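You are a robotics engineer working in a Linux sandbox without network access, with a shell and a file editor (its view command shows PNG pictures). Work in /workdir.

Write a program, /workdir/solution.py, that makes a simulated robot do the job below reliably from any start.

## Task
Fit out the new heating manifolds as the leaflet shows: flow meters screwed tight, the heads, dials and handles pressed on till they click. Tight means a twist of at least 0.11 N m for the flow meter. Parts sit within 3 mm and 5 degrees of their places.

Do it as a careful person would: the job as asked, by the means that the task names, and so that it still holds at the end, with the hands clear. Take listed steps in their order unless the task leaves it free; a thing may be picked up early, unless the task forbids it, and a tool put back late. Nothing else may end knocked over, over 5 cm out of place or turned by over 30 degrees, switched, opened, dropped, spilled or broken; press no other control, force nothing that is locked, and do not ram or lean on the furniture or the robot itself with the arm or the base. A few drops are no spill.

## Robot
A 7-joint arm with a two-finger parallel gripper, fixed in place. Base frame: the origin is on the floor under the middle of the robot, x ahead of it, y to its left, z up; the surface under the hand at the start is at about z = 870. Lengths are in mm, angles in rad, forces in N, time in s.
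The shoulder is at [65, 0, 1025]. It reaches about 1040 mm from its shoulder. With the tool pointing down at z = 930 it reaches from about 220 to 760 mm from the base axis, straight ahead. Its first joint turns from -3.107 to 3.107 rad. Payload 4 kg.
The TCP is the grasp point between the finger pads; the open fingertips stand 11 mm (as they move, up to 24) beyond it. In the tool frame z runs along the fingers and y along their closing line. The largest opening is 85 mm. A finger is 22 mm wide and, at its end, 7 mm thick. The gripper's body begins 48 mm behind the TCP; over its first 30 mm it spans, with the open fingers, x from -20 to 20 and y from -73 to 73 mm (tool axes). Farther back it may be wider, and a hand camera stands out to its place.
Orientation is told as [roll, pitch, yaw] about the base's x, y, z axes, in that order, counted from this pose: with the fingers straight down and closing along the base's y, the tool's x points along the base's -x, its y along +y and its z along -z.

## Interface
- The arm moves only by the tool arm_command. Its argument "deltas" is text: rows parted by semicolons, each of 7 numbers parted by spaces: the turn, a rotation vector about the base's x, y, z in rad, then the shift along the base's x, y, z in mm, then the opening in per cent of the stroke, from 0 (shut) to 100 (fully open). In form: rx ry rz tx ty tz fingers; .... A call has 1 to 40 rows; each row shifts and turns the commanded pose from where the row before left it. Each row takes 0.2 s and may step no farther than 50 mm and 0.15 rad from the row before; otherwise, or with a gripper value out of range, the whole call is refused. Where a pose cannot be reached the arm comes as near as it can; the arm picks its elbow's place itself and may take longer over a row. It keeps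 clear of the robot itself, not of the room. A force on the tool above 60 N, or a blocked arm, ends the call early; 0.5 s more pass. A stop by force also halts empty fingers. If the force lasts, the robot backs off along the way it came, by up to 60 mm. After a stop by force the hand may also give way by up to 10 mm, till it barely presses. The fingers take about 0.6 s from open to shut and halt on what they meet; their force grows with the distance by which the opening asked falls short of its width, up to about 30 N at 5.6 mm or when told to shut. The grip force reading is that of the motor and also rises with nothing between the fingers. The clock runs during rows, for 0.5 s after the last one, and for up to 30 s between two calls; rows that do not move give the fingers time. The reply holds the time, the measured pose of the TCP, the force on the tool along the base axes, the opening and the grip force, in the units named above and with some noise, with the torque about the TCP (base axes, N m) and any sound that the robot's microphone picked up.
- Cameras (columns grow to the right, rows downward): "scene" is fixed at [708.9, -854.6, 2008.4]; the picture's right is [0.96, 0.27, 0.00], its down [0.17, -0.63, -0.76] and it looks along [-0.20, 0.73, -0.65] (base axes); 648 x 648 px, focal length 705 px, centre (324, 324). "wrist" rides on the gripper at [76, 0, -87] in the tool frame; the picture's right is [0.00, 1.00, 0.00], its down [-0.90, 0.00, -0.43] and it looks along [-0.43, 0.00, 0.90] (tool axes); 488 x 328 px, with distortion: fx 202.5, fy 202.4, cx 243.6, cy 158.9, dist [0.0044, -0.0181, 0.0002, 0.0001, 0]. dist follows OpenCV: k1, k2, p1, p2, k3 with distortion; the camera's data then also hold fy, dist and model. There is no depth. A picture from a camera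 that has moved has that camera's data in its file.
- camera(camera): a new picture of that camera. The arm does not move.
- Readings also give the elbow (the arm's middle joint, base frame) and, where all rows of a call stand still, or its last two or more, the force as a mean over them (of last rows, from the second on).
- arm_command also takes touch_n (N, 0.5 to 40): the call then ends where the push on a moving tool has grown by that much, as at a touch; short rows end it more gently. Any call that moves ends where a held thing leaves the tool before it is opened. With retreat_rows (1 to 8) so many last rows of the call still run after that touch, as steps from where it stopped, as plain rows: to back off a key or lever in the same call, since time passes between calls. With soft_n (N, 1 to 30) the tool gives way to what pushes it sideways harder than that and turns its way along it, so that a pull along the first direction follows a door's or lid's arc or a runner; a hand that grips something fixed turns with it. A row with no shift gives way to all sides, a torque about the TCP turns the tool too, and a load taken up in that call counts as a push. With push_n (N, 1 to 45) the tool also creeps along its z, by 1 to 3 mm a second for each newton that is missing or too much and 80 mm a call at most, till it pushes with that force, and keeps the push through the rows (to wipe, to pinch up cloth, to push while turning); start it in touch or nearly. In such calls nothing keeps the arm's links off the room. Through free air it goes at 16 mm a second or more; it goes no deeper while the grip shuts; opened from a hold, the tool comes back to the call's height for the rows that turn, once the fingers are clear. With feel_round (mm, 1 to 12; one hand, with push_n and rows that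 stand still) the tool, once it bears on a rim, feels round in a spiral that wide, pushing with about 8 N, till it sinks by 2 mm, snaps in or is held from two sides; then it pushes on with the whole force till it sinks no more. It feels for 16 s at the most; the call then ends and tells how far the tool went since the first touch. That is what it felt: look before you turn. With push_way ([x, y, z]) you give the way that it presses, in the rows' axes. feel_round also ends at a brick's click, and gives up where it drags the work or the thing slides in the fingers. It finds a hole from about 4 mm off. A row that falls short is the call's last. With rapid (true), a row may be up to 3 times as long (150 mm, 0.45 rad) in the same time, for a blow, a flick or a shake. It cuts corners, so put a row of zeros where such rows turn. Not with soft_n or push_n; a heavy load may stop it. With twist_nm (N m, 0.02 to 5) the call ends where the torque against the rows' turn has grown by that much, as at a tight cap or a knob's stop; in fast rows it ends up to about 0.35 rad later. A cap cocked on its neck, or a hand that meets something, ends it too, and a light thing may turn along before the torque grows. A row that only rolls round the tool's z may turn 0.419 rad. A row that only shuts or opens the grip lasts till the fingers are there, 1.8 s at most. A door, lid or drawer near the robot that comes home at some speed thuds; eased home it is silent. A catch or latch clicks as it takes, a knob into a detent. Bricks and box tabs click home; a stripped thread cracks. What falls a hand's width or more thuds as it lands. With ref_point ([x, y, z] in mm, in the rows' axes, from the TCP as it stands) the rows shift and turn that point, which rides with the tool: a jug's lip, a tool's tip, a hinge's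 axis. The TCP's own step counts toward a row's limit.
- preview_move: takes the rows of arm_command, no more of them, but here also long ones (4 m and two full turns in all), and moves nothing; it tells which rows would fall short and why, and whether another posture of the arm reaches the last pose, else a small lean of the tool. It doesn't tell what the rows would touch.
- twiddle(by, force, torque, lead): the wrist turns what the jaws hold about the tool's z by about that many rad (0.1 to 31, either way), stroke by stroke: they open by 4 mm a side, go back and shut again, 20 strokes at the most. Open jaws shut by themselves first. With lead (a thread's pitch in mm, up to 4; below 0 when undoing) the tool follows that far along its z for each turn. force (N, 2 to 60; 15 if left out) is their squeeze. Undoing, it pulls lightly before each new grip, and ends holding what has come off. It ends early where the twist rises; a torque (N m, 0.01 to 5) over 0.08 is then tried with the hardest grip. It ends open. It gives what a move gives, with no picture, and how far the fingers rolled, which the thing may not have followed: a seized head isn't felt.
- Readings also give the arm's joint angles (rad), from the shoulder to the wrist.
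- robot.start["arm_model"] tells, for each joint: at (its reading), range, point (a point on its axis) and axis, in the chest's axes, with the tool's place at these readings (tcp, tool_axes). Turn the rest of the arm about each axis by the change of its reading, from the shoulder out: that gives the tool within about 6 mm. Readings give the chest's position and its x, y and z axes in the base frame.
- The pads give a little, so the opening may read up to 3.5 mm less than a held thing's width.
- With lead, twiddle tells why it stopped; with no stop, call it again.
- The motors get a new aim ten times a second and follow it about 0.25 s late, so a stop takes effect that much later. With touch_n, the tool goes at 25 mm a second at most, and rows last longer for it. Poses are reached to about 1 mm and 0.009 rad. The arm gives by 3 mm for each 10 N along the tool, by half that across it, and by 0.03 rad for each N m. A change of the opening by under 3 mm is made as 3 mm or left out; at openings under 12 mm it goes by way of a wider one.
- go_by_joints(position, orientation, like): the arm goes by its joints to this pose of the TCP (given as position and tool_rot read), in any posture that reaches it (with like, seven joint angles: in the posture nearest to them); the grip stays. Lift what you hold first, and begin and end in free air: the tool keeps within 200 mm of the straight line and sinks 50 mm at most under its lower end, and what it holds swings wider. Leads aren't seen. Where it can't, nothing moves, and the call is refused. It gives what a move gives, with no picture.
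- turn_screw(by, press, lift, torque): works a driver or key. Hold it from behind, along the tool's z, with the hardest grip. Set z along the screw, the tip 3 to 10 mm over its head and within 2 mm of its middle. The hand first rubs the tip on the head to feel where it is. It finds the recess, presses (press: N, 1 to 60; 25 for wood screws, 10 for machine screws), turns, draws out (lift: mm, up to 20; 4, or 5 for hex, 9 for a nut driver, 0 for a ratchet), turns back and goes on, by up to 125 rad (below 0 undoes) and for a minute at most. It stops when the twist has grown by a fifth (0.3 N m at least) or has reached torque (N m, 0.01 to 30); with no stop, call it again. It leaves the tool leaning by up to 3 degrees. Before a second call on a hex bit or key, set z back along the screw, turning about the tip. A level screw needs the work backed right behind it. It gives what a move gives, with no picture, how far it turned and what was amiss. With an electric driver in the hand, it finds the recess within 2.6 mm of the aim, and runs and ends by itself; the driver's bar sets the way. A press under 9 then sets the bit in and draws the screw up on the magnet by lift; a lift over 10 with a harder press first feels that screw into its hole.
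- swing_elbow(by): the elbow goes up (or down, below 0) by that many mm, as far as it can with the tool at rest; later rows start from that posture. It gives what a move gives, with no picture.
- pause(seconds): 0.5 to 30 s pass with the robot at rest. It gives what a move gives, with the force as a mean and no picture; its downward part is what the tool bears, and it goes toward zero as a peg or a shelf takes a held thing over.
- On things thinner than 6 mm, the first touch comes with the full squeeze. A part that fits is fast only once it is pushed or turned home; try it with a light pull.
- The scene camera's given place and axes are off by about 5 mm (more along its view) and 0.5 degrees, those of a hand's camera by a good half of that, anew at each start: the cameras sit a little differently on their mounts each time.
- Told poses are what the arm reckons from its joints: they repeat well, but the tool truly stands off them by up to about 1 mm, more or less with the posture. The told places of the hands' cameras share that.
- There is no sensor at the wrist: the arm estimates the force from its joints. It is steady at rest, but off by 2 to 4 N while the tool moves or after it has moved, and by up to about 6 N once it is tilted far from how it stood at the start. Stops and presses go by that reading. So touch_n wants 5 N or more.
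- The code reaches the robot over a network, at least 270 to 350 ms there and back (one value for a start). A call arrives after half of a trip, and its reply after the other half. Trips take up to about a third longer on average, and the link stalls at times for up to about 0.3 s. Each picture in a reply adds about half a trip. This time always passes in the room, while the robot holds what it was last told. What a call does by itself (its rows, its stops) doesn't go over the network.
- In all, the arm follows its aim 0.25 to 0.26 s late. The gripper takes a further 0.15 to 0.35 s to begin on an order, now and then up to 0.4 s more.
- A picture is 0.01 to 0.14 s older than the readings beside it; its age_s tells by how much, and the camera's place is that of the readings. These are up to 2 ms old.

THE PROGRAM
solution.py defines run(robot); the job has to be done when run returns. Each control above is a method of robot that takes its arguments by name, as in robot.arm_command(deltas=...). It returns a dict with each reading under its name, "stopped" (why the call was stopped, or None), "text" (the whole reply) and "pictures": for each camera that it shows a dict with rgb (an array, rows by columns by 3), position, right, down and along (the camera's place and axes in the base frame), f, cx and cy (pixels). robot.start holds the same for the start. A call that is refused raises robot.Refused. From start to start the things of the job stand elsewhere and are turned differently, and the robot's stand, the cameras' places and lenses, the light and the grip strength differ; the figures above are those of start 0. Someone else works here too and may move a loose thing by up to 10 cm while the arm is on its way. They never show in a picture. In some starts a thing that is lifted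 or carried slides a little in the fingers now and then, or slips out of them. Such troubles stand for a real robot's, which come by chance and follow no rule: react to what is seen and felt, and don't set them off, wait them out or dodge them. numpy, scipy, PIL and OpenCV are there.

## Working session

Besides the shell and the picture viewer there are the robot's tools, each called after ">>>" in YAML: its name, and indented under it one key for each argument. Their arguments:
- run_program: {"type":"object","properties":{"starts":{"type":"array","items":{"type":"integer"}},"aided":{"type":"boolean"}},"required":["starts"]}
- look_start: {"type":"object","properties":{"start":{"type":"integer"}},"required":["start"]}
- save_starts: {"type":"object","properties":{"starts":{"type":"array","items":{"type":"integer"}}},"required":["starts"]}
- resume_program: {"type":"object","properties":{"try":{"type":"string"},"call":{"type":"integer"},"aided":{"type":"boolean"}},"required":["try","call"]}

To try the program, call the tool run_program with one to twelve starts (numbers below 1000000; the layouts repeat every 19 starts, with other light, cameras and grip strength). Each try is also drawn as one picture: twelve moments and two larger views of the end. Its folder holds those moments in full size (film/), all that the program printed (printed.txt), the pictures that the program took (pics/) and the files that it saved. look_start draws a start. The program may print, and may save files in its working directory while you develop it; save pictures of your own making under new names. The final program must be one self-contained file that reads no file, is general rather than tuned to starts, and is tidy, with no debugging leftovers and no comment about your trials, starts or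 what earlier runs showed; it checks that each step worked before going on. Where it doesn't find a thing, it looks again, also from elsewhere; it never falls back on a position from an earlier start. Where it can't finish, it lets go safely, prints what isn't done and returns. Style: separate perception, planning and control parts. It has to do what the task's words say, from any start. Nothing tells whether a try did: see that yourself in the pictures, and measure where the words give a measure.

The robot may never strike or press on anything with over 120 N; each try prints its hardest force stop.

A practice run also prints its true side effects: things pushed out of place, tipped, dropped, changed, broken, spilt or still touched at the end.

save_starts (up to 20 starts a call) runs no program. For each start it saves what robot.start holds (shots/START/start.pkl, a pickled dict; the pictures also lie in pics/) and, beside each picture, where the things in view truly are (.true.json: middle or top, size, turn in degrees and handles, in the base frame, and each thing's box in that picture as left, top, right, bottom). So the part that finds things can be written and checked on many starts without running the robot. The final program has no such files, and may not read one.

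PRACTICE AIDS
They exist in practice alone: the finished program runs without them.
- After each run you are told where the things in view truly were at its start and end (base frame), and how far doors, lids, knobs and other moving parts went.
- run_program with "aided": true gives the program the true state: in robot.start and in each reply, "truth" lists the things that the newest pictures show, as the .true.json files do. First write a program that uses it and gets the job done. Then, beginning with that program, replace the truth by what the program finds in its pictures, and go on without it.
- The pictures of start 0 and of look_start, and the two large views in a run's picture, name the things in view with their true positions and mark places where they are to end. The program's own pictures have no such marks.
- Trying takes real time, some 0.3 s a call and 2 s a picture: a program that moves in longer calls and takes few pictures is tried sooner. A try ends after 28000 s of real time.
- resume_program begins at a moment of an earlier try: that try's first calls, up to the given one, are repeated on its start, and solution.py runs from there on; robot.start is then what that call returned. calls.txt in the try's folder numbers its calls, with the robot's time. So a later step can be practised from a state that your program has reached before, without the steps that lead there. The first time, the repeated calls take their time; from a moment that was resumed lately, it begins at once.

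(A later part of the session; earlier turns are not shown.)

>>> run_program:
  starts: [254,255,256,257,258,259,260,261]

```text
start 254: the program ran to its end; ended at 2088 s after 763 calls; force stops 0; side effects: none; picture: runs/040_start254/film.png
truly, at the start (base frame, mm): valve insert middle [342.0, 633.0, 888.0], turned 18.0 degrees; valve insert middle [459.0, 535.0, 888.0], turned 151.0 degrees; valve insert middle [-10.0, 634.0, 888.0], turned -27.0 degrees; valve insert middle [201.0, 624.0, 888.0], turned -94.0 degrees; flow meter middle [163.0, 687.0, 883.0], turned -168.0 degrees; valve head middle [661.0, -88.0, 890.0], turned 169.0 degrees; flow meter middle [434.0, 408.0, 883.0], turned -11.0 degrees; valve head middle [644.0, 273.0, 890.0], turned -10.0 degrees; flow meter middle [257.0, 599.0, 883.0], turned -153.0 degrees; valve head middle [520.0, 25.0, 890.0], turned -43.0 degrees; flow meter middle [97.0, 709.0, 883.0], turned 43.0 degrees; valve head middle [414.0, 112.0, 890.0], turned -34.0 degrees; dial thermometer middle [251.0, 437.0, 898.0], turned 67.0 degrees; wing handle middle [574.0, 149.0, 878.0], turned -52.0 degrees; dial thermometer middle [356.0, 463.0, 886.0], turned 21.0 degrees; wing handle middle [696.0, 102.0, 878.0], turned -10.0 degrees
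truly, at the end (base frame, mm): flow meter middle [408.0, 217.0, 967.0], turned 32.0 degrees; valve head middle [485.0, 259.0, 964.0], turned -178.0 degrees; flow meter middle [337.0, 288.0, 967.0], turned 179.0 degrees; valve head middle [450.0, 294.0, 963.0], turned 163.0 degrees; flow meter middle [302.0, 323.0, 967.0], turned -159.0 degrees; valve head middle [414.0, 330.0, 963.0], turned 171.0 degrees; flow meter middle [373.0, 253.0, 967.0], turned 56.0 degrees; valve head middle [379.0, 365.0, 963.0], turned -140.0 degrees; dial thermometer middle [261.0, 364.0, 946.0], turned 79.0 degrees; wing handle middle [215.0, 410.0, 950.0], turned -45.0 degrees; dial thermometer middle [320.0, 424.0, 946.0], turned 53.0 degrees; wing handle middle [274.0, 470.0, 950.0], turned -45.0 degrees; nickel bars drawer middle [435.0, 761.0, 1063.0], slid to 0.0 (shut 0.0, open 160.0); brass pulls drawer middle [435.0, 761.0, 1145.0], slid to 0.0 (shut 0.0, open 160.0); brackets drawer middle [560.0, 636.0, 1063.0], slid to 0.0 (shut 0.0, open 160.0); dowels drawer middle [560.0, 636.0, 1145.0], slid to 0.0 (shut 0.0, open 160.0)
truly, parts that move: washers drawer slides from 0 (shut) to 160 (open) mm: 0 at the start, 0 to 0 on the way, 0 at the end; coach screws drawer slides from 0 (shut) to 160 (open) mm: 0 at the start, 0 to 0 on the way, 0 at the end; brackets drawer slides from 0 (shut) to 160 (open) mm: 0 at the start, 0 to 0 on the way, 0 at the end; mending drawer slides from 0 (shut) to 160 (open) mm: 0 at the start, 0 to 0 on the way, 0 at the end; mirror plates drawer slides from 0 (shut) to 160 (open) mm: 0 at the start, 0 to 0 on the way, 0 at the end; nickel bars drawer slides from 0 (shut) to 160 (open) mm: 0 at the start, 0 to 0 on the way, 0 at the end; keys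 drawer slides from 0 (shut) to 160 (open) mm: -0 at the start, -0 to -0 on the way, -0 at the end; wedge pins drawer slides from 0 (shut) to 160 (open) mm: 0 at the start, 0 to 0 on the way, 0 at the end
All parts are fitted.

start 255: the program ran to its end; ended at 2865 s after 1091 calls; force stops 0; side effects: none; picture: runs/040_start255/film.png
truly, at the start (base frame, mm): valve insert middle [637.0, 340.0, 888.0], turned 20.0 degrees; valve insert middle [648.0, 189.0, 888.0], turned 58.0 degrees; valve insert middle [666.0, 259.0, 888.0], turned -12.0 degrees; valve insert middle [633.0, 139.0, 888.0], turned -141.0 degrees; flow meter middle [604.0, 410.0, 883.0], turned 90.0 degrees; valve head middle [632.0, -126.0, 890.0], turned 169.0 degrees; flow meter middle [598.0, 66.0, 883.0], turned 65.0 degrees; valve head middle [502.0, -405.0, 890.0], turned 91.0 degrees; flow meter middle [542.0, 432.0, 883.0], turned -123.0 degrees; valve head middle [620.0, -440.0, 890.0], turned -152.0 degrees; flow meter middle [591.0, 6.0, 884.0], turned -49.0 degrees; valve head middle [509.0, -497.0, 890.0], turned 176.0 degrees; dial thermometer middle [484.0, 124.0, 898.0], turned -32.0 degrees; wing handle middle [566.0, -258.0, 878.0], turned -172.0 degrees; dial thermometer middle [421.0, 467.0, 886.0], turned -32.0 degrees; wing handle middle [432.0, -469.0, 878.0], turned 165.0 degrees
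truly, at the end (base frame, mm): flow meter middle [442.0, -135.0, 967.0], turned -118.0 degrees; valve head middle [526.0, -10.0, 963.0], turned -12.0 degrees; flow meter middle [442.0, 15.0, 967.0], turned 61.0 degrees; valve head middle [526.0, -160.0, 964.0], turned 172.0 degrees; flow meter middle [442.0, -35.0, 967.0], turned 104.0 degrees; valve head middle [526.0, -110.0, 964.0], turned 19.0 degrees; flow meter middle [442.0, -85.0, 967.0], turned -52.0 degrees; valve head middle [526.0, -60.0, 964.0], turned -165.0 degrees; dial thermometer middle [442.0, 73.0, 946.0], turned -133.0 degrees; wing handle middle [442.0, 138.0, 950.0], turned 90.0 degrees; dial thermometer middle [526.0, 73.0, 946.0], turned 80.0 degrees; wing handle middle [526.0, 138.0, 950.0], turned 90.0 degrees; brackets drawer middle [846.0, 54.0, 1063.0], slid to 0.0 (shut 0.0, open 160.0); dowels drawer middle [846.0, 54.0, 1145.0], slid to 0.0 (shut 0.0, open 160.0); coach screws drawer middle [846.0, 54.0, 981.0], slid to 0.0 (shut 0.0, open 160.0); nickel bars drawer middle [846.0, 231.0, 1063.0], slid to 0.0 (shut 0.0, open 160.0)
truly, parts that move: brackets drawer slides from 0 (shut) to 160 (open) mm: 0 at the start, 0 to 0 on the way, 0 at the end; dowels drawer slides from 0 (shut) to 160 (open) mm: 0 at the start, 0 to 0 on the way, 0 at the end; coach screws drawer slides from 0 (shut) to 160 (open) mm: 0 at the start, 0 to 0 on the way, 0 at the end; nickel bars drawer slides from 0 (shut) to 160 (open) mm: 0 at the start, 0 to 0 on the way, 0 at the end
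All parts are fitted.

start 256: the program ran to its end; ended at 2267 s after 848 calls; force stops 0; side effects: none; picture: runs/040_start256/film.png
truly, at the start (base frame, mm): valve insert middle [547.0, 173.0, 888.0], turned -163.0 degrees; valve insert middle [615.0, 22.0, 888.0], turned 69.0 degrees; valve insert middle [552.0, 107.0, 888.0], turned -86.0 degrees; valve insert middle [530.0, 289.0, 888.0], turned 96.0 degrees; flow meter middle [454.0, 441.0, 883.0], turned -34.0 degrees; valve head middle [419.0, -434.0, 890.0], turned 58.0 degrees; flow meter middle [544.0, 1.0, 883.0], turned -29.0 degrees; valve head middle [452.0, -345.0, 890.0], turned 157.0 degrees; flow meter middle [576.0, 380.0, 883.0], turned 130.0 degrees; valve head middle [653.0, -163.0, 890.0], turned -37.0 degrees; flow meter middle [541.0, -51.0, 883.0], turned 49.0 degrees; valve head middle [642.0, -422.0, 890.0], turned 8.0 degrees; dial thermometer middle [655.0, 159.0, 886.0], turned 54.0 degrees; wing handle middle [603.0, -290.0, 878.0], turned -18.0 degrees; dial thermometer middle [402.0, 304.0, 895.0], turned 106.0 degrees; wing handle middle [520.0, -249.0, 878.0], turned 82.0 degrees
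truly, at the end (base frame, mm): flow meter middle [392.0, -135.0, 967.0], turned 37.0 degrees; valve head middle [476.0, -160.0, 964.0], turned -119.0 degrees; flow meter middle [392.0, -85.0, 967.0], turned -127.0 degrees; valve head middle [476.0, -60.0, 964.0], turned -175.0 degrees; flow meter middle [392.0, -35.0, 967.0], turned -18.0 degrees; valve head middle [476.0, -110.0, 964.0], turned 13.0 degrees; flow meter middle [392.0, 15.0, 967.0], turned 78.0 degrees; valve head middle [476.0, -10.0, 964.0], turned -14.0 degrees; dial thermometer middle [392.0, 73.0, 946.0], turned -28.0 degrees; wing handle middle [392.0, 138.0, 950.0], turned 90.0 degrees; dial thermometer middle [476.0, 73.0, 946.0], turned -91.0 degrees; wing handle middle [476.0, 138.0, 950.0], turned -91.0 degrees; nickel bars drawer middle [796.0, 231.0, 1063.0], slid to 0.0 (shut 0.0, open 160.0); brass pulls drawer middle [796.0, 231.0, 1145.0], slid to 0.0 (shut 0.0, open 160.0); brackets drawer middle [796.0, 54.0, 1063.0], slid to 0.0 (shut 0.0, open 160.0); dowels drawer middle [796.0, 54.0, 1145.0], slid to 0.0 (shut 0.0, open 160.0)
truly, parts that move: washers drawer slides from 0 (shut) to 160 (open) mm: 0 at the start, 0 to 0 on the way, 0 at the end; coach screws drawer slides from 0 (shut) to 160 (open) mm: 0 at the start, 0 to 0 on the way, 0 at the end; nickel bars drawer slides from 0 (shut) to 160 (open) mm: 0 at the start, 0 to 0 on the way, 0 at the end; brackets drawer slides from 0 (shut) to 160 (open) mm: 0 at the start, 0 to 0 on the way, 0 at the end; blocks drawer slides from 0 (shut) to 160 (open) mm: 0 at the start, 0 to 0 on the way, 0 at the end; red packer drawer slides from 0 (shut) to 160 (open) mm: 0 at the start, 0 to 0 on the way, 0 at the end; blue packer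 drawer slides from 0 (shut) to 160 (open) mm: 0 at the start, 0 to 0 on the way, 0 at the end; inserts drawer slides from 0 (shut) to 160 (open) mm: 0 at the start, 0 to 0 on the way, 0 at the end
All parts are fitted.

start 257: the program ran to its end; ended at 2361 s after 887 calls; force stops 0; side effects: none; picture: runs/040_start257/film.png
truly, at the start (base frame, mm): valve insert middle [561.0, 203.0, 888.0], turned -97.0 degrees; valve insert middle [545.0, 305.0, 888.0], turned 87.0 degrees; valve insert middle [289.0, 295.0, 888.0], turned -17.0 degrees; valve insert middle [519.0, 208.0, 888.0], turned 100.0 degrees; flow meter middle [503.0, 459.0, 883.0], turned 111.0 degrees; valve head middle [424.0, -200.0, 890.0], turned 117.0 degrees; flow meter middle [423.0, 540.0, 883.0], turned 178.0 degrees; valve head middle [520.0, 16.0, 890.0], turned 88.0 degrees; flow meter middle [457.0, 226.0, 895.0], turned -94.0 degrees; valve head middle [331.0, -287.0, 890.0], turned -56.0 degrees; flow meter middle [310.0, 534.0, 883.0], turned 177.0 degrees; valve head middle [465.0, -396.0, 890.0], turned 49.0 degrees; dial thermometer middle [433.0, 305.0, 883.0], turned 43.0 degrees; wing handle middle [613.0, -213.0, 878.0], turned 52.0 degrees; dial thermometer middle [528.0, 378.0, 886.0], turned 145.0 degrees; wing handle middle [323.0, -171.0, 878.0], turned 33.0 degrees
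truly, at the end (base frame, mm): flow meter middle [342.0, 65.0, 967.0], turned -146.0 degrees; valve head middle [426.0, 90.0, 964.0], turned -10.0 degrees; flow meter middle [342.0, -35.0, 967.0], turned -73.0 degrees; valve head middle [426.0, -10.0, 964.0], turned -151.0 degrees; flow meter middle [342.0, 115.0, 967.0], turned 134.0 degrees; valve head middle [426.0, -60.0, 964.0], turned -45.0 degrees; flow meter middle [342.0, 15.0, 967.0], turned -121.0 degrees; valve head middle [426.0, 40.0, 964.0], turned -20.0 degrees; dial thermometer middle [342.0, 173.0, 946.0], turned 35.0 degrees; wing handle middle [342.0, 238.0, 950.0], turned -90.0 degrees; dial thermometer middle [426.0, 173.0, 946.0], turned -102.0 degrees; wing handle middle [426.0, 238.0, 950.0], turned -90.0 degrees; nickel bars drawer middle [746.0, 331.0, 1063.0], slid to 0.0 (shut 0.0, open 160.0); brass pulls drawer middle [746.0, 331.0, 1145.0], slid to 0.0 (shut 0.0, open 160.0); brackets drawer middle [746.0, 154.0, 1063.0], slid to 0.0 (shut 0.0, open 160.0); dowels drawer middle [746.0, 154.0, 1145.0], slid to 0.0 (shut 0.0, open 160.0)
truly, parts that move: nickel bars drawer slides from 0 (shut) to 160 (open) mm: 0 at the start, 0 to 0 on the way, 0 at the end; brass pulls drawer slides from 0 (shut) to 160 (open) mm: 0 at the start, 0 to 0 on the way, 0 at the end; brackets drawer slides from 0 (shut) to 160 (open) mm: 0 at the start, 0 to 0 on the way, 0 at the end; dowels drawer slides from 0 (shut) to 160 (open) mm: 0 at the start, 0 to 0 on the way, 0 at the end
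All parts are fitted.

start 258: the program ran to its end; ended at 39 s after 24 calls; force stops 20, the hardest at 95 N; side effects: fixings chest cam is still touched; picture: runs/040_start258/film.png
truly, at the start (base frame, mm): valve insert middle [564.0, 354.0, 888.0], turned 17.0 degrees; valve insert middle [333.0, 255.0, 888.0], turned 64.0 degrees; valve insert middle [654.0, 193.0, 888.0], turned 21.0 degrees; valve insert middle [375.0, 600.0, 888.0], turned -149.0 degrees; flow meter middle [327.0, 399.0, 883.0], turned -96.0 degrees; valve head middle [472.0, -353.0, 890.0], turned -110.0 degrees; flow meter middle [324.0, 177.0, 886.0], turned -135.0 degrees; valve head middle [573.0, -318.0, 890.0], turned 101.0 degrees; flow meter middle [591.0, 154.0, 883.0], turned 98.0 degrees; valve head middle [424.0, -210.0, 890.0], turned 111.0 degrees; flow meter middle [321.0, 326.0, 883.0], turned -97.0 degrees; valve head middle [573.0, -107.0, 890.0], turned 85.0 degrees; dial thermometer middle [636.0, 373.0, 886.0], turned 143.0 degrees; wing handle middle [398.0, -335.0, 878.0], turned 90.0 degrees; dial thermometer middle [434.0, 167.0, 898.0], turned 56.0 degrees; wing handle middle [430.0, -457.0, 878.0], turned -157.0 degrees
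truly, at the end (base frame, mm): valve insert middle [564.0, 354.0, 888.0], turned 17.0 degrees; valve insert middle [333.0, 255.0, 888.0], turned 64.0 degrees; valve insert middle [654.0, 193.0, 888.0], turned 21.0 degrees; valve insert middle [375.0, 600.0, 888.0], turned -149.0 degrees; flow meter middle [327.0, 399.0, 883.0], turned -96.0 degrees; valve head middle [472.0, -353.0, 890.0], turned -110.0 degrees; flow meter middle [324.0, 177.0, 886.0], turned -135.0 degrees; valve head middle [573.0, -318.0, 890.0], turned 101.0 degrees; flow meter middle [591.0, 154.0, 883.0], turned 98.0 degrees; valve head middle [424.0, -210.0, 890.0], turned 111.0 degrees; flow meter middle [321.0, 326.0, 883.0], turned -97.0 degrees; valve head middle [573.0, -107.0, 890.0], turned 85.0 degrees; dial thermometer middle [636.0, 373.0, 886.0], turned 143.0 degrees; wing handle middle [398.0, -335.0, 878.0], turned 90.0 degrees; dial thermometer middle [434.0, 167.0, 898.0], turned 56.0 degrees; wing handle middle [430.0, -457.0, 878.0], turned -157.0 degrees
Stopped: the manifolds were not found.
Not fitted: valve insert, valve insert, valve insert, valve insert, valve head, valve head, valve head, valve head, flow meter, flow meter, flow meter, flow meter, blue dial, red dial, blue handle, red handle.

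start 259: the program ran to its end; ended at 2515 s after 985 calls; force stops 0; side effects: none; picture: runs/040_start259/film.png
truly, at the start (base frame, mm): valve insert middle [516.0, 306.0, 888.0], turned -70.0 degrees; valve insert middle [713.0, 158.0, 888.0], turned -98.0 degrees; valve insert middle [658.0, 351.0, 888.0], turned -139.0 degrees; valve insert middle [640.0, 211.0, 888.0], turned -97.0 degrees; flow meter middle [413.0, 272.0, 895.0], turned -86.0 degrees; valve head middle [508.0, -335.0, 890.0], turned 167.0 degrees; flow meter middle [476.0, 268.0, 895.0], turned -104.0 degrees; valve head middle [649.0, -304.0, 890.0], turned 104.0 degrees; flow meter middle [662.0, 490.0, 883.0], turned -39.0 degrees; valve head middle [429.0, -411.0, 890.0], turned 78.0 degrees; flow meter middle [483.0, 194.0, 895.0], turned 122.0 degrees; valve head middle [659.0, -41.0, 890.0], turned 100.0 degrees; dial thermometer middle [684.0, 434.0, 886.0], turned 93.0 degrees; wing handle middle [663.0, -141.0, 878.0], turned 70.0 degrees; dial thermometer middle [421.0, 568.0, 886.0], turned 77.0 degrees; wing handle middle [583.0, -123.0, 878.0], turned 116.0 degrees
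truly, at the end (base frame, mm): flow meter middle [442.0, 65.0, 967.0], turned -123.0 degrees; valve head middle [526.0, 90.0, 964.0], turned 151.0 degrees; flow meter middle [442.0, 115.0, 967.0], turned -64.0 degrees; valve head middle [526.0, -10.0, 964.0], turned 163.0 degrees; flow meter middle [442.0, -35.0, 967.0], turned 71.0 degrees; valve head middle [526.0, -60.0, 964.0], turned 9.0 degrees; flow meter middle [442.0, 15.0, 967.0], turned -123.0 degrees; valve head middle [526.0, 40.0, 964.0], turned 174.0 degrees; dial thermometer middle [442.0, 173.0, 946.0], turned 160.0 degrees; wing handle middle [442.0, 238.0, 950.0], turned 90.0 degrees; dial thermometer middle [526.0, 173.0, 946.0], turned -92.0 degrees; wing handle middle [526.0, 238.0, 950.0], turned -90.0 degrees; brackets drawer middle [846.0, 154.0, 1063.0], slid to 0.0 (shut 0.0, open 160.0); jointing biscuit middle [806.0, 18.0, 1130.0], turned -88.0 degrees; dowels drawer middle [846.0, 154.0, 1145.0], slid to 0.0 (shut 0.0, open 160.0); coach screws drawer middle [846.0, 154.0, 981.0], slid to 0.0 (shut 0.0, open 160.0)
truly, parts that move: brackets drawer slides from 0 (shut) to 160 (open) mm: 0 at the start, 0 to 0 on the way, 0 at the end; dowels drawer slides from 0 (shut) to 160 (open) mm: 0 at the start, 0 to 0 on the way, 0 at the end; coach screws drawer slides from 0 (shut) to 160 (open) mm: 0 at the start, 0 to 0 on the way, 0 at the end
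All parts are fitted.

start 260: the program ran to its end; ended at 2231 s after 837 calls; force stops 0; side effects: none; picture: runs/040_start260/film.png
truly, at the start (base frame, mm): valve insert middle [590.0, 131.0, 888.0], turned -1.0 degrees; valve insert middle [476.0, 319.0, 888.0], turned 18.0 degrees; valve insert middle [276.0, 198.0, 888.0], turned 65.0 degrees; valve insert middle [493.0, 399.0, 888.0], turned 119.0 degrees; flow meter middle [509.0, 68.0, 883.0], turned 139.0 degrees; valve head middle [303.0, -343.0, 890.0], turned -170.0 degrees; flow meter middle [528.0, 280.0, 883.0], turned -84.0 degrees; valve head middle [366.0, -503.0, 890.0], turned 158.0 degrees; flow meter middle [312.0, 382.0, 883.0], turned 136.0 degrees; valve head middle [568.0, -504.0, 890.0], turned -41.0 degrees; flow meter middle [552.0, 112.0, 883.0], turned 11.0 degrees; valve head middle [489.0, -148.0, 890.0], turned 75.0 degrees; dial thermometer middle [418.0, 154.0, 883.0], turned -21.0 degrees; wing handle middle [454.0, -315.0, 878.0], turned 56.0 degrees; dial thermometer middle [333.0, 320.0, 895.0], turned -90.0 degrees; wing handle middle [346.0, -579.0, 878.0], turned -159.0 degrees
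truly, at the end (base frame, mm): flow meter middle [342.0, -85.0, 967.0], turned -6.0 degrees; valve head middle [426.0, -210.0, 964.0], turned -31.0 degrees; flow meter middle [342.0, -185.0, 967.0], turned 50.0 degrees; valve head middle [426.0, -110.0, 964.0], turned -21.0 degrees; flow meter middle [342.0, -135.0, 967.0], turned 68.0 degrees; valve head middle [426.0, -160.0, 964.0], turned 155.0 degrees; flow meter middle [342.0, -35.0, 967.0], turned 164.0 degrees; valve head middle [426.0, -60.0, 964.0], turned 124.0 degrees; dial thermometer middle [342.0, 23.0, 946.0], turned -89.0 degrees; wing handle middle [342.0, 88.0, 950.0], turned -90.0 degrees; dial thermometer middle [426.0, 23.0, 946.0], turned 109.0 degrees; wing handle middle [426.0, 88.0, 950.0], turned 90.0 degrees; brackets drawer middle [746.0, 4.0, 1063.0], slid to 0.0 (shut 0.0, open 160.0); dowels drawer middle [746.0, 4.0, 1145.0], slid to 0.0 (shut 0.0, open 160.0); nickel bars drawer middle [746.0, 181.0, 1063.0], slid to 0.0 (shut 0.0, open 160.0); brass pulls drawer middle [746.0, 181.0, 1145.0], slid to 0.0 (shut 0.0, open 160.0)
truly, parts that move: brackets drawer slides from 0 (shut) to 160 (open) mm: 0 at the start, 0 to 0 on the way, 0 at the end; dowels drawer slides from 0 (shut) to 160 (open) mm: 0 at the start, 0 to 0 on the way, 0 at the end; nickel bars drawer slides from 0 (shut) to 160 (open) mm: 0 at the start, 0 to 0 on the way, 0 at the end; brass pulls drawer slides from 0 (shut) to 160 (open) mm: 0 at the start, 0 to 0 on the way, 0 at the end
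All parts are fitted.

start 261: the program ran to its end; ended at 2758 s after 1071 calls; force stops 0; side effects: none; picture: runs/040_start261/film.png
truly, at the start (base frame, mm): valve insert middle [445.0, 561.0, 888.0], turned -31.0 degrees; valve insert middle [328.0, 171.0, 888.0], turned -149.0 degrees; valve insert middle [667.0, 201.0, 888.0], turned -17.0 degrees; valve insert middle [591.0, 142.0, 888.0], turned 174.0 degrees; flow meter middle [508.0, 297.0, 883.0], turned 165.0 degrees; valve head middle [343.0, -179.0, 890.0], turned 149.0 degrees; flow meter middle [538.0, 108.0, 883.0], turned 10.0 degrees; valve head middle [365.0, -342.0, 890.0], turned 75.0 degrees; flow meter middle [426.0, 28.0, 895.0], turned 87.0 degrees; valve head middle [440.0, -172.0, 890.0], turned -30.0 degrees; flow meter middle [539.0, 409.0, 883.0], turned 63.0 degrees; valve head middle [444.0, -272.0, 890.0], turned -89.0 degrees; dial thermometer middle [336.0, 277.0, 886.0], turned -112.0 degrees; wing handle middle [525.0, -253.0, 878.0], turned -10.0 degrees; dial thermometer middle [367.0, 590.0, 886.0], turned 109.0 degrees; wing handle middle [460.0, -414.0, 878.0], turned -97.0 degrees
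truly, at the end (base frame, mm): flow meter middle [392.0, 65.0, 967.0], turned 163.0 degrees; valve head middle [476.0, -60.0, 964.0], turned -147.0 degrees; flow meter middle [392.0, 115.0, 967.0], turned 44.0 degrees; valve head middle [476.0, 40.0, 964.0], turned 93.0 degrees; flow meter middle [392.0, -35.0, 967.0], turned -123.0 degrees; valve head middle [476.0, -10.0, 964.0], turned 97.0 degrees; flow meter middle [392.0, 15.0, 967.0], turned -135.0 degrees; valve head middle [476.0, 90.0, 964.0], turned -11.0 degrees; dial thermometer middle [392.0, 173.0, 946.0], turned 105.0 degrees; wing handle middle [392.0, 238.0, 950.0], turned -90.0 degrees; dial thermometer middle [476.0, 173.0, 946.0], turned 154.0 degrees; wing handle middle [476.0, 238.0, 950.0], turned -90.0 degrees; brackets drawer middle [796.0, 154.0, 1063.0], slid to 0.0 (shut 0.0, open 160.0); dowels drawer middle [796.0, 154.0, 1145.0], slid to 0.0 (shut 0.0, open 160.0); coach screws drawer middle [796.0, 154.0, 981.0], slid to 0.0 (shut 0.0, open 160.0); nickel bars drawer middle [796.0, 331.0, 1063.0], slid to 0.0 (shut 0.0, open 160.0)
truly, parts that move: brackets drawer slides from 0 (shut) to 160 (open) mm: 0 at the start, 0 to 0 on the way, 0 at the end; dowels drawer slides from 0 (shut) to 160 (open) mm: 0 at the start, 0 to 0 on the way, 0 at the end; coach screws drawer slides from 0 (shut) to 160 (open) mm: 0 at the start, 0 to 0 on the way, 0 at the end; nickel bars drawer slides from 0 (shut) to 160 (open) mm: 0 at the start, 0 to 0 on the way, 0 at the end
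All parts are fitted.
```

View /workdir/runs/040_start258/film.png

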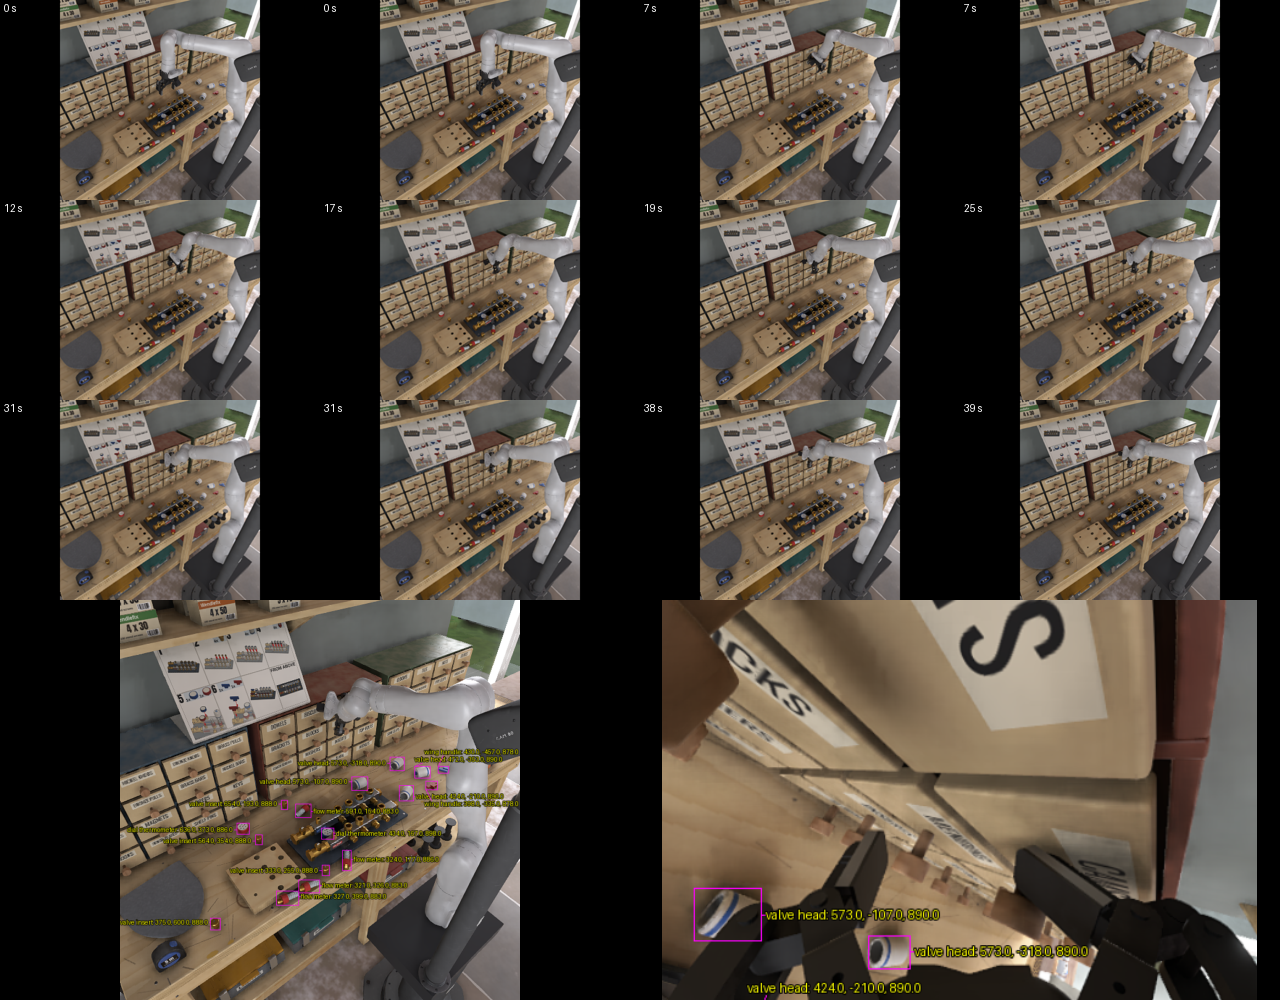

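```bash
cd /workdir/runs/040_start258; ls . pics film; cut -c1-260 calls.txt | head -40
```

```text
.:
calls.txt
film
film.png
pics
printed.txt
solution.py

film:
00_0s.png
01_0s.png
02_7s.png
03_7s.png
04_12s.png
05_17s.png
06_19s.png
07_25s.png
08_31s.png
09_31s.png
10_38s.png
11_39s.png

pics:
000_scene.json
000_scene.png
000_wrist.json
000_wrist.png
001_scene.json
001_scene.png
015_scene.json
015_scene.png
1 0.2 s camera
2 3.4 s go_by_joints
3 5.0 s go_by_joints
4 6.7 s go_by_joints
5 8.3 s go_by_joints
6 9.8 s go_by_joints
7 11.8 s go_by_joints
8 13.6 s go_by_joints
9 15.4 s go_by_joints
10 17.2 s go_by_joints
11 19.1 s go_by_joints
12 19.4 s camera
13 21.6 s go_by_joints
14 23.0 s go_by_joints
15 24.6 s go_by_joints
16 26.1 s go_by_joints
17 27.5 s go_by_joints
18 29.2 s go_by_joints
19 30.9 s go_by_joints
20 32.4 s go_by_joints
21 33.8 s go_by_joints
22 35.3 s go_by_joints
23 37.8 s arm_command
24 39.0 s arm_command
```

```bash
cd /workdir/dev; wc -l src/*; grep -n "def set_up" -A75 src/*.py | cut -d- -f2- | cut -c1-130 | head -130
```

```text
   300 src/a_geometry.py
   310 src/b_models.py
   180 src/c_view.py
   320 src/d_site.py
   478 src/e_parts.py
   281 src/g_motion.py
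   503 src/h_grasp.py
   185 src/j_arm.py
   549 src/k_skills.py
  3106 total
src/k_skills.py:66:    def set_up(self):
67-        """Measures the manifolds, the block and the bench, and finds the parts."""
68-        site, views = self.site, self.measure_fixtures()
69-        for view in views:
70-            view.layers.clear()
71-        views += self.sweep()
72-        site.bench = find_bench(views, site.manifold)
73-        site.knobs, site.clutter = find_knobs(views, site.bench), find_clutter(views, site)
74-        review(views, site)
75-        site.bare = find_bare(views, site)
76-        for kind in STOCK:
77-            if kind in site.missing():
78-                self.search(kind)
79-
80-    def sweep(self):
81-        """Pictures along the bench, in turn over its front and its back; anew from other places."""
82-        self.sweeps += 1
83-        ends = 550 + 50 * (self.sweeps // 2 % 3)
84-        return self.views_of(self.site.bench, [
85-            (((40, 280)[(i + self.sweeps) % 2], y, 0), 280, Z, Y * np.sign(y))
86-            for i, y in enumerate(np.linspace(ends, -ends, 10))])
87-
88-    def search(self, kind):
89-        """Looks for a missing part into the nooks of the manifolds, and then all along the bench."""
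90-        aside = Z + 0.25 * heading(2.4 * self.sweeps)
91-        nooks = [((0, y, 30), 210, aside, X) for y in (-240, -140, -40, 70)]
92-        review(self.views_of(self.site.manifold, nooks), self.site)
93-        if kind in self.site.missing():
94-            review(self.sweep(), self.site)
95-
96-    def look_round(self, point, kind):
97-        """Looks for a part that has gone astray near a point, from one side after another."""
98-        spot, views = point * (1, 1, 0) + Z * (self.site.floor(point) + 20), []
99-        for distance, lean in ((220, 0 * X), (260, 0.4 * Y), (260, -0.4 * Y), (300, -0.3 * X)):
100-            view = self.pilot.view(spot, distance, Z + self.site.manifold[:3, :3] @ lean)
101-            if view:
102-                views.append(view)
103-                review(views, self.site)
104-            if kind not in self.site.missing():
105-                return
106-
107-    def inspect(self, part):
108-        """Looks closely at a part, from more sides if it is not plain to see. Returns the pictures."""
109-        known, side, views, in_nook = replace(part), Z, [], self.site.from_plate(part) < 5
110-        for _ in range(3 if in_nook and part.setbacks else 2):
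111-            view = self.pilot.view(known.middle, 165, side, blockers=self.site.scenery([part]))
112-            if view is None:
113-                break
114-            views.append(view)
115-            review(views, self.site, part)
116-            if part in self.site.parts and part.near(known) and not (part.setbacks or part.doubtful or in_nook):
117-                break
118-            side = Z + 0.6 * unit(np.cross(Z, view.eye - known.middle + X))
119-            if in_nook:
120-                side = Z + self.site.manifold[:3, :3] @ (-0.1, 0.5 * (-1) ** (len(views) + part.setbacks), 0)
121-        return views
122-
123-    def check_seats(self, seats, views):
124-        """Gives up the seats on which the pictures show no part."""
125-        for seat in seats:
126-            covered = any(other.base is seat and other.part for other in self.site.seats)
127-            if seat.part and not covered and not seated(seat, views, self.site):
128-                seat.vacate()
129-
130-    def check_all_seats(self):
131-        self.check_seats(self.site.seats, self.views_of(self.site.manifold, self.SEAT_VIEWS))
132-
133-
134-class Hand:
135-    """Takes parts, sets them down and fastens them."""
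136-
137-    TOUCH = 7.0
138-    TIGHT = 0.25        # N m
139-    PITCH = 1.5
140-
141-    def __init__(self, pilot, planner, site):
```

```bash
cd /workdir/dev; sed -n 1,66p src/k_skills.py; cat src/d_site.py
```

```text
# =============================================================================
# Control: looking round, taking, setting down and fastening
# =============================================================================

class Lookout:
    """Moves the hand's camera about and keeps the site up to date."""

    # In the frame of the thing looked at: target, distance, the camera's side, and the picture's upward way.
    MANIFOLD_VIEWS = [((0, -170, 60), 190, Z, -Y), ((0, -110, 60), 200, Z + 0.6 * X, Y),
                      ((0, 20, 50), 190, Z, X)]
    BLOCK_VIEWS = [((0, 45, 20), 210, Z + 0.5 * X, -Y), ((0, 65, 20), 220, Z, Y)]
    SEAT_VIEWS = [((0, y, 90), 190, Z + 0.7 * side * X, -side * X)
                  for y, side in ((30, -1), (-150, -1), (-150, 1), (30, 1))]

    def __init__(self, pilot, site):
        self.pilot, self.arm, self.site = pilot, pilot.arm, site
        self.sweeps = 0

    def views_of(self, frame_pose, outlooks):
        axes = frame_pose[:3, :3]
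        views = [self.pilot.view(apply(frame_pose, target), distance, axes @ side, axes @ upward)
                 for target, distance, side, upward in outlooks]
        return [view for view in views if view]

    def find_manifolds(self):
        """Finds the manifolds from afar and makes sure of them from above. Returns that picture."""
        site, shoulder = self.site, self.pilot.kinematics.shoulder
        for _ in range(2):
            for _, guess in spot_manifold([self.arm.look_from_afar()]):
                if guess[:3, 0] @ (guess[:3, 3] - shoulder) > 0:
                    site.place(guess)
                    views = self.views_of(guess, [((0, -100, 40), 300, Z, X)])
                    if views and self.settle(views, manifold_landmarks(), guess, 60)[0] > 7:
                        return views
        raise Trouble('the manifolds were not found')

    @staticmethod
    def settle(views, landmarks, guess, span):
        yaws = yaw_of(guess) + np.arange(-8, 9) * 0.025
        return search_layers(views, landmarks, guess[:2, 3], span, yaws, 2)[0]

    def measure_fixtures(self):
        """Finds the manifolds and the block, and how the camera sits. Returns the pictures.

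        The block is first looked for beyond the ball valves, and then all over the bench.
        """
        site, views = self.site, self.find_manifolds()
        site.place(self.settle(views, manifold_landmarks(), site.manifold, 60)[1])
        block = site.manifold @ pose(165 * Y)
        for aside in pose(np.outer((0, 25, -25), X + Y)):
            views += self.views_of(site.manifold @ aside, self.MANIFOLD_VIEWS)
            views += self.views_of(block @ aside, self.BLOCK_VIEWS)
            manifold = self.settle(views, manifold_landmarks(), site.manifold, 20)[1]
            block = self.settle(views, block_landmarks(), block, 110)[1]
            places, correction, counts = calibrate(views, [manifold, block], [MANIFOLD_RINGS, BLOCK_RINGS])
            if min(counts) >= 8:
                site.place(places[0])
                site.block, self.arm.correction = places[1], correction
                return views
            views += self.sweep()
            block = search_layers(views, block_landmarks(), manifold[:2, 3], 700, circle(72), 4)[0][1]
        raise Trouble('the manifolds and the block could not be measured')

    def set_up(self):


# =============================================================================
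# Perception: the manifolds, the block and the bench
# =============================================================================

def manifold_landmarks():
    """Layers of (colour, height, spots): each spot is (x, y, weight) in the manifold frame."""
    brass = [(x, y, 1) for x, y, _ in FLOW_PORTS + RETURN_PORTS]
    brass += [(x, y - 25, -0.5) for x, y, _ in FLOW_PORTS + RETURN_PORTS]
    valves = [(x, y, 1) for x in (-BAR, BAR) for y in (35, 55, 75, 95, -278)]
    valves += [(x - 30, y, 0.7) for x, y, _ in FLOW_PORTS]
    valves += [(x, y, -0.7) for x in (-90, 0, 90) for y in (35, 65, 95)]
    valves += [(x, y, -0.7) for x in (-BAR, BAR) for y in (-30, 125, -305)]
    plate = [(x, y, 0.3) for x in (-77, 0, 68) for y in range(-290, 100, 25)]
    plate += [(x, y, -0.3) for x in (-110, 105) for y in range(-290, 100, 25)]
    plate += [(x, y, -0.3) for x in range(-75, 76, 25) for y in (-325, 125)]
    return [('brass', 70, brass), ('brass', 42, valves), ('dark', 12, plate)]


def search_layers(views, layers, middle, span, yaws, cell):
    """Slides a flat pattern over the bench. Returns (score, pose) for each yaw, best first."""
    margin = int(max(norm(np.array(spots)[:, :2]).max() for _, _, spots in layers) / cell) + 2
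    half = int(span / cell)
    offsets = np.arange(-half - margin, half + margin + 1) * cell
    grid = np.stack(np.meshgrid(offsets + middle[0], offsets + middle[1]), -1)
    maps = []
    for colour, height, _ in layers:
        points = np.dstack([grid, np.full(grid.shape[:2], BENCH_LEVEL + height)])
        maps.append(cv2.GaussianBlur(mosaic(views, colour, points)[0], (0, 0), 7 / cell))
    results = []
    for yaw in yaws:
        score, spin = 0, turn(Z, yaw)[:2, :2]
        for image, (_, _, spots) in zip(maps, layers):
            for x, y, weight in spots:
                column, row = np.round(spin @ (x, y) / cell).astype(int) + margin
                score = score + weight * image[row:row + 2 * half + 1, column:column + 2 * half + 1]
        row, column = np.unravel_index(score.argmax(), score.shape)
        place = grid[row + margin, column + margin]
        results.append((score[row, column], pose((*place, BENCH_LEVEL)) @ turn(Z, yaw)))
    return sorted(results, key=lambda result: -result[0])


def spot_manifold(views):
    """Rough poses of the manifolds anywhere within reach, the likeliest first."""
    found = search_layers(views, manifold_landmarks(), (100, 0), 900, circle(90), 6)
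    kept = []
    for score, T in found:
        if all(norm(T[:3, 3] - other[:3, 3]) > 60 or T[:3, 0] @ other[:3, 0] < 0.9
               for _, other in kept):
            kept.append((score, T))
    return kept[:4]


def block_landmarks():
    holes = [(x, y, 1) for (x, y, _), _ in HOLES]
    blanks = [(x, y, -0.3) for x in (-46, 0, 46) for y in (0, 30, 60, 95)]
    blanks += [(x, y, -0.3) for x in (-69, -23, 23, 69) for y in (30, 95, 125, 145)]
    face = [(x, y, 0.3) for x, y, _ in blanks]
    return [('hollow', 26, holes + blanks), ('wood', 26, face)]


# A ring is a centre, the picture layer that shows it, and bands of (from, to, weight) in radius.
PORT_BANDS = ((5.5, 8.3, -1.0), (9.3, 13.5, 1.6), (14.5, 17.0, -0.6))
POCKET_BANDS = ((1.0, 4.2, -1.0), (5.0, 8.7, 1.6), (9.5, 12.0, -0.6))
MANIFOLD_RINGS = ([(port, 'gleam', PORT_BANDS) for port in FLOW_PORTS + RETURN_PORTS]
                  + [(pocket, 'gleam', POCKET_BANDS) for pocket in POCKETS.values()])
BLOCK_RINGS = [(hole, 'light', ((bore / 2 - 2.5, bore / 2, -1.0), (bore / 2, bore / 2 + 2.5, 1.0)))
               for hole, bore in HOLES]


def find_ring(view, centre, layer, bands, reach):
    """Where a level ring shows within `reach` of a point: (point, strength), or None."""
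    cell, outer = 0.4, bands[-1][1]
    slope = angle_between(view.eye - centre, Z)
    rim = view.project(centre + heading(circle(12)) * outer)
    if slope > 0.9 or view.scale(centre) < 0.55 or view.read(view.open_sight, rim).min() < 1:
        return None
    size, margin = int(outer / cell) + 1, int(reach / cell) + 1
    steps = np.arange(-size - margin, size + margin + 1) * cell
    grid = np.dstack([*np.meshgrid(steps, steps), np.zeros((len(steps),) * 2)])
    patch = view.read(view.layer(layer), view.project(centre + grid))
    radius = norm(grid[margin:-margin, margin:-margin])
    kernel = 0
    for low, high, weight in bands:
        band = ramp(radius, low - cell, low + cell) * ramp(radius, high + cell, high - cell)
        kernel = kernel + weight * band / band.sum()
    match = cv2.matchTemplate(patch, kernel.astype(np.float32), cv2.TM_CCORR)
    row, column = np.unravel_index(match.argmax(), match.shape)
    if not (0 < row < 2 * margin and 0 < column < 2 * margin):
        return None
    offset = [column + peak(*match[row, column - 1:column + 2]) - margin,
              row + peak(*match[row - 1:row + 2, column]) - margin, 0]
    return centre + np.array(offset) * cell, match[row, column]


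def calibrate(views, places, ring_sets):
    """Fits the places of things with rings on them, and the seat of the hand's camera.

    Returns the places, the camera's correction and how many rings each thing agrees with.
    """
    def unpack(x):
        moves = [nudged(T, np.r_[step[:3], 0, 0, step[3] / 200])
                 for T, step in zip(places, x[6:].reshape(-1, 4))]
        return moves, pose(x[:3], rotation_by(x[3:6] / 200))

    def misses(x):
        moves, correction = unpack(x)
        return np.concatenate([
            (view.project(apply(moves[k], centres), view.told @ correction) - pixels) * trust
            for view, k, centres, pixels, trust in sightings])

    def residuals(x):
        return np.r_[misses(x).ravel(), x[:6] / 20, x[8::4] / 3]

    x = np.zeros(6 + 4 * len(places))
    for reach, spread in ((11, 2.0), (5, 0.7), (2.5, 0.4)):
        moves, correction = unpack(x)
        sightings = []
        for view, (k, rings) in itertools.product(views, enumerate(ring_sets)):
            view.correct(correction)
            found = [(ring[0], find_ring(view, apply(moves[k], ring[0]), *ring[1:], reach))
                     for ring in rings]
            found = [(centre, view.project(hit[0])) for centre, hit in found if hit and hit[1] > 0.3]
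            if found:
                trust = 1.0 if rings[0][1] == 'light' else 0.6
                sightings.append((view, k, *map(np.array, zip(*found)), trust))
        if not sightings:
            return places, np.eye(4), [0] * len(places)
        x = least_squares(residuals, x, loss='cauchy', f_scale=spread).x
    moves, correction = unpack(x)
    for view in views:
        view.correct(correction)
    owners = np.concatenate([[k] * len(centres) for _, k, centres, _, _ in sightings])
    return moves, correction, np.bincount(owners[norm(misses(x)) < 0.7], minlength=len(places))


def find_bench(views, manifold):
    """The bench's frame, from its front edge, which runs roughly along the manifolds."""
    edge = [(side * x, y, side) for x in (3, 8) for side in (-1, 1) for y in range(-600, 601, 20)]
    yaws = yaw_of(manifold) + np.linspace(-0.06, 0.06, 25)
    middle = apply(manifold, PLATE.pose[:3, 3])
    bench = search_layers(views, [('wood', 0, edge)], middle - 140 * manifold[:3, 0], 50, yaws, 2)[0][1]
    return bench @ pose(apply(inverse(bench), middle) * Y)


def find_knobs(views, bench):
    """Solids for the knobs, which are rosier than the bench, and for the stretches not seen."""
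    cell = 2.0
    x, y = np.meshgrid(BENCH_DEPTH + np.array([3, 6, 9]), np.arange(-800, 801, cell))
    rosy, count = mosaic(views, 'rosy', apply(bench, np.dstack([x, y, 0 * x + 29])))
    rosy = ndimage.gaussian_filter1d(rosy.mean(1), 3 / cell)
    taken = (rosy - ndimage.median_filter(rosy, int(120 / cell)) > 0.025) | (count.min(1) < 0.9)
    labels = ndimage.label(ndimage.maximum_filter1d(taken, int(10 / cell)))[0]
    return [solid for span, in ndimage.find_objects(labels) for solid in knobs(y[span, 0][[0, -1]])]


def bench_grid(bench, cell):
    """Points all over the stretch of the bench that the arm can reach."""
    x, y = np.meshgrid(np.arange(0, DRAWER_FRONTS, cell), np.arange(-740, 741, cell))
    return apply(bench, np.dstack([x, y, 0 * x]))


def find_clutter(views, site):
    """Posts that stand for foreign things. A dark patch too wide for a tool is taken for a mat."""
    cell = 4.0
    grid = bench_grid(site.bench, cell)
    dark = np.uint8(mosaic(views, 'dark', grid)[0] > 0.42)
    for operation, size in ((cv2.MORPH_CLOSE, 13), (cv2.MORPH_OPEN, 9)):
        dark = cv2.morphologyEx(dark, operation, cv2.getStructuringElement(cv2.MORPH_ELLIPSE, (size, size)))
    labels, count = ndimage.label(dark)
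    posts = []
    for patch in (grid[labels == label] for label in range(1, count + 1)):
        middle = patch.mean(0)
        if 2200 < len(patch) * cell ** 2 < 12000 and clearance(site.fixtures(), middle, 200.0) > 150:
            width = 2 * norm(patch - middle).max()
            posts.append(post(width, BENCH_LEVEL, BENCH_LEVEL + 75, 'any', middle[:2]))
    return posts


def find_bare(views, site):
    """Spots on the bench with nothing but wood, or loose parts, round them."""
    cell = 10.0
    grid = bench_grid(site.bench, cell)
    bare = (mosaic(views, 'wood', grid)[0] > 0.5) | (clearance(site.part_solids(), grid) < 30)
    bare = ndimage.uniform_filter(bare.astype(float), 11, mode='constant') > 0.85
    return grid[::2, 7::2][bare[::2, 7::2]]


class Site:
    """Where everything on the bench is, as far as it is known."""

    def __init__(self):
        self.manifold = self.bench = self.block = None
        self.knobs, self.clutter = knobs((-2000, 2000)), []
        self.parts, self.astray, self.seats = [], [], []
        self.bare = np.zeros((0, 3))

    def place(self, manifold):
        """Notes where the manifolds are; until it is measured, the bench is guessed from that."""
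        self.manifold, self.seats = manifold, seats_on(manifold)
        self.bench = manifold @ pose(PLATE.pose[:3, 3] * Y - 130 * X)

    @property
    def loose(self):
        return [part for part in self.parts if not part.fitted]

    def wanted(self):
        """The kinds of which some are still to be fitted."""
        return [kind for kind, count in STOCK.items()
                if sum(part.fitted and part.kind is kind for part in self.parts) < count]

    def missing(self, besides=()):
        """The kinds of which some are not accounted for."""
        return [kind for kind, count in STOCK.items()
                if sum(part.kind is kind and not part.doubtful for part in (*self.parts, *besides)) < count]

    def from_plate(self, part):
        """How far a part is from the manifolds' plate, seen from above."""
        return PLATE.moved(self.manifold).distance(part.middle * (1, 1, 0) + Z * BENCH_LEVEL)

    def seats_round(self, point, reach):
        """The vacant seats within reach of a point, seen from above, the nearest first."""
        distances = {seat: norm((seat.top - point)[:2]) for seat in self.seats if seat.vacant}
        return sorted((seat for seat in distances if distances[seat] < reach), key=distances.get)

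    def fill(self, seat, part):
        self.parts = [other for other in self.parts
                      if other is part or other.fitted or norm((other.pose - seat.pose)[:3, 3]) > 12]
        seat.part, part.pose, part.fitted = part, seat.pose, True

    def furniture(self):
        return moved([BENCH_TOP, DRAWERS, HIGH_KNOBS] + self.knobs, self.bench)

    def fixtures(self):
        block = [] if self.block is None else [BLOCK.moved(self.block)]
        return moved(MANIFOLD, self.manifold) + block + self.clutter

    def confines(self):
        """What a part cannot be inside of. It may poke into a hole of the block, or between the drawers."""
        return (moved(MANIFOLD, self.manifold) + self.clutter
                + [BLOCK.moved(self.block @ pose(-6 * Z)), DRAWERS.moved(self.bench @ pose(20 * X))])

    def part_solids(self, without=()):
        return [solid for part in self.parts if part not in without for solid in part.solids]

    def obstacles(self, without=()):
        return self.furniture() + self.fixtures() + self.part_solids(without)

    def scenery(self, without=()):
        """What a camera sees; the rows of knobs are mostly gaps, so they hide nothing."""
        return moved([BENCH_TOP, DRAWERS], self.bench) + self.fixtures() + self.part_solids(without)

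    def skyline(self):
        """Few and plain solids that cover everything."""
        top = max([80.0] + [apply(part.pose, part.kind.hull)[:, 2].max() - BENCH_LEVEL
                            for part in self.parts if part.fitted])
        return (moved([BENCH_TOP, box((BENCH_DEPTH, 900), (-2000, 2000), (0, 900)),
                       box((-20, 900), (-2000, 2000), (0, 80))], self.bench)
                + [box((-66, 66), (-262, 96), (0, top)).moved(self.manifold)])

    def floor(self, points):
        """The height of the bench, or of the slab that lies on it, under each point."""
        level = np.full(points.shape[:-1], BENCH_LEVEL)
        for slab in moved([PLATE, *BRACKETS], self.manifold) + [BLOCK.moved(self.block)]:
            local = np.abs(slab.local(points))
            over = (local[..., 0] < slab.half[0]) & (local[..., 1] < slab.half[1])
            level = np.where(over, slab.pose[2, 3] + slab.half[2], level)
        return level

    def rest(self, kind, spots, yaws, tilt):
        """Poses in which a part rests at this tilt with its middle over these spots."""
        leaning = turn(X, tilt) @ pose(-kind.pivot)
        height = self.floor(spots) - apply(leaning, kind.hull)[:, 2].min()
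        return pose(spots * (1, 1, 0) + Z * height[..., None]) @ turn(Z, yaws) @ leaning

    def holes(self, kind):
        """Poses in which a part stands in a hole of the block, each with the play it has there."""
        return [(self.block @ pose(hole - Z * kind.shoulder), bore - kind.shank)
                for hole, bore in HOLES if bore > kind.shank]

    def cocked(self, kind, point):
        """For each hole near a point, the poses in which a part leans with the end of its shank in it."""
        leans = turn(Z, circle(16)) @ turn(X, 0.6) @ pose(-5 * Z)
        mouths = [shifted(stand, Z * kind.shoulder) for stand, _ in self.holes(kind)]
        return [mouth @ leans for mouth in mouths if norm((mouth[:3, 3] - point)[:2]) < 30]

    def perches(self, kind):
        """Poses in which a part may have been left loose on a seat."""
        return [seat.perch for seat in self.seats if seat.kind is kind and seat.vacant and seat.visited]

    def stands(self, kind):
        """Poses in which a part stands in a hole, or loosely on a seat."""
        return [stand for stand, _ in self.holes(kind)] + self.perches(kind)

    def standing(self, part):
        return part.tilt < 0.25 and any(norm((part.pose - T)[:3, 3]) < 7 for T in self.stands(part.kind))


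class Relief:
    """A map of how high things stand on the bench, each of them widened a little."""

    CELL = 3.0
    LOWEST = 26.0       # allows for what may lie about unseen

    def __init__(self, site):
        self.frame = inverse(site.bench @ pose((-150, -900, 0)))
        tops = np.full((600, 200), self.LOWEST, np.float32)
        for solid in sorted(site.fixtures() + site.part_solids(), key=lambda solid: solid.bounds[1, 2]):
            outline = apply(self.frame, solid.outline())
            corners = cv2.convexHull(np.int32(outline[:, :2] / self.CELL + 0.5))
            cv2.fillConvexPoly(tops, corners, max(outline[:, 2].max(), self.LOWEST))
        self.tops = cv2.dilate(tops, cv2.getStructuringElement(cv2.MORPH_ELLIPSE, (9, 9)))

    def headroom(self, tools, points):
        """How far each pose of the tool keeps these points, which ride with it, above everything."""
        x, y, z = np.moveaxis(apply(self.frame @ tools, points), -1, 0)
        rows, columns = (np.clip(np.int32(along / self.CELL + 0.5), 0, size - 1)
                         for along, size in zip((y, x), self.tops.shape))
        return (z - self.tops[rows, columns]).min(-1)
```

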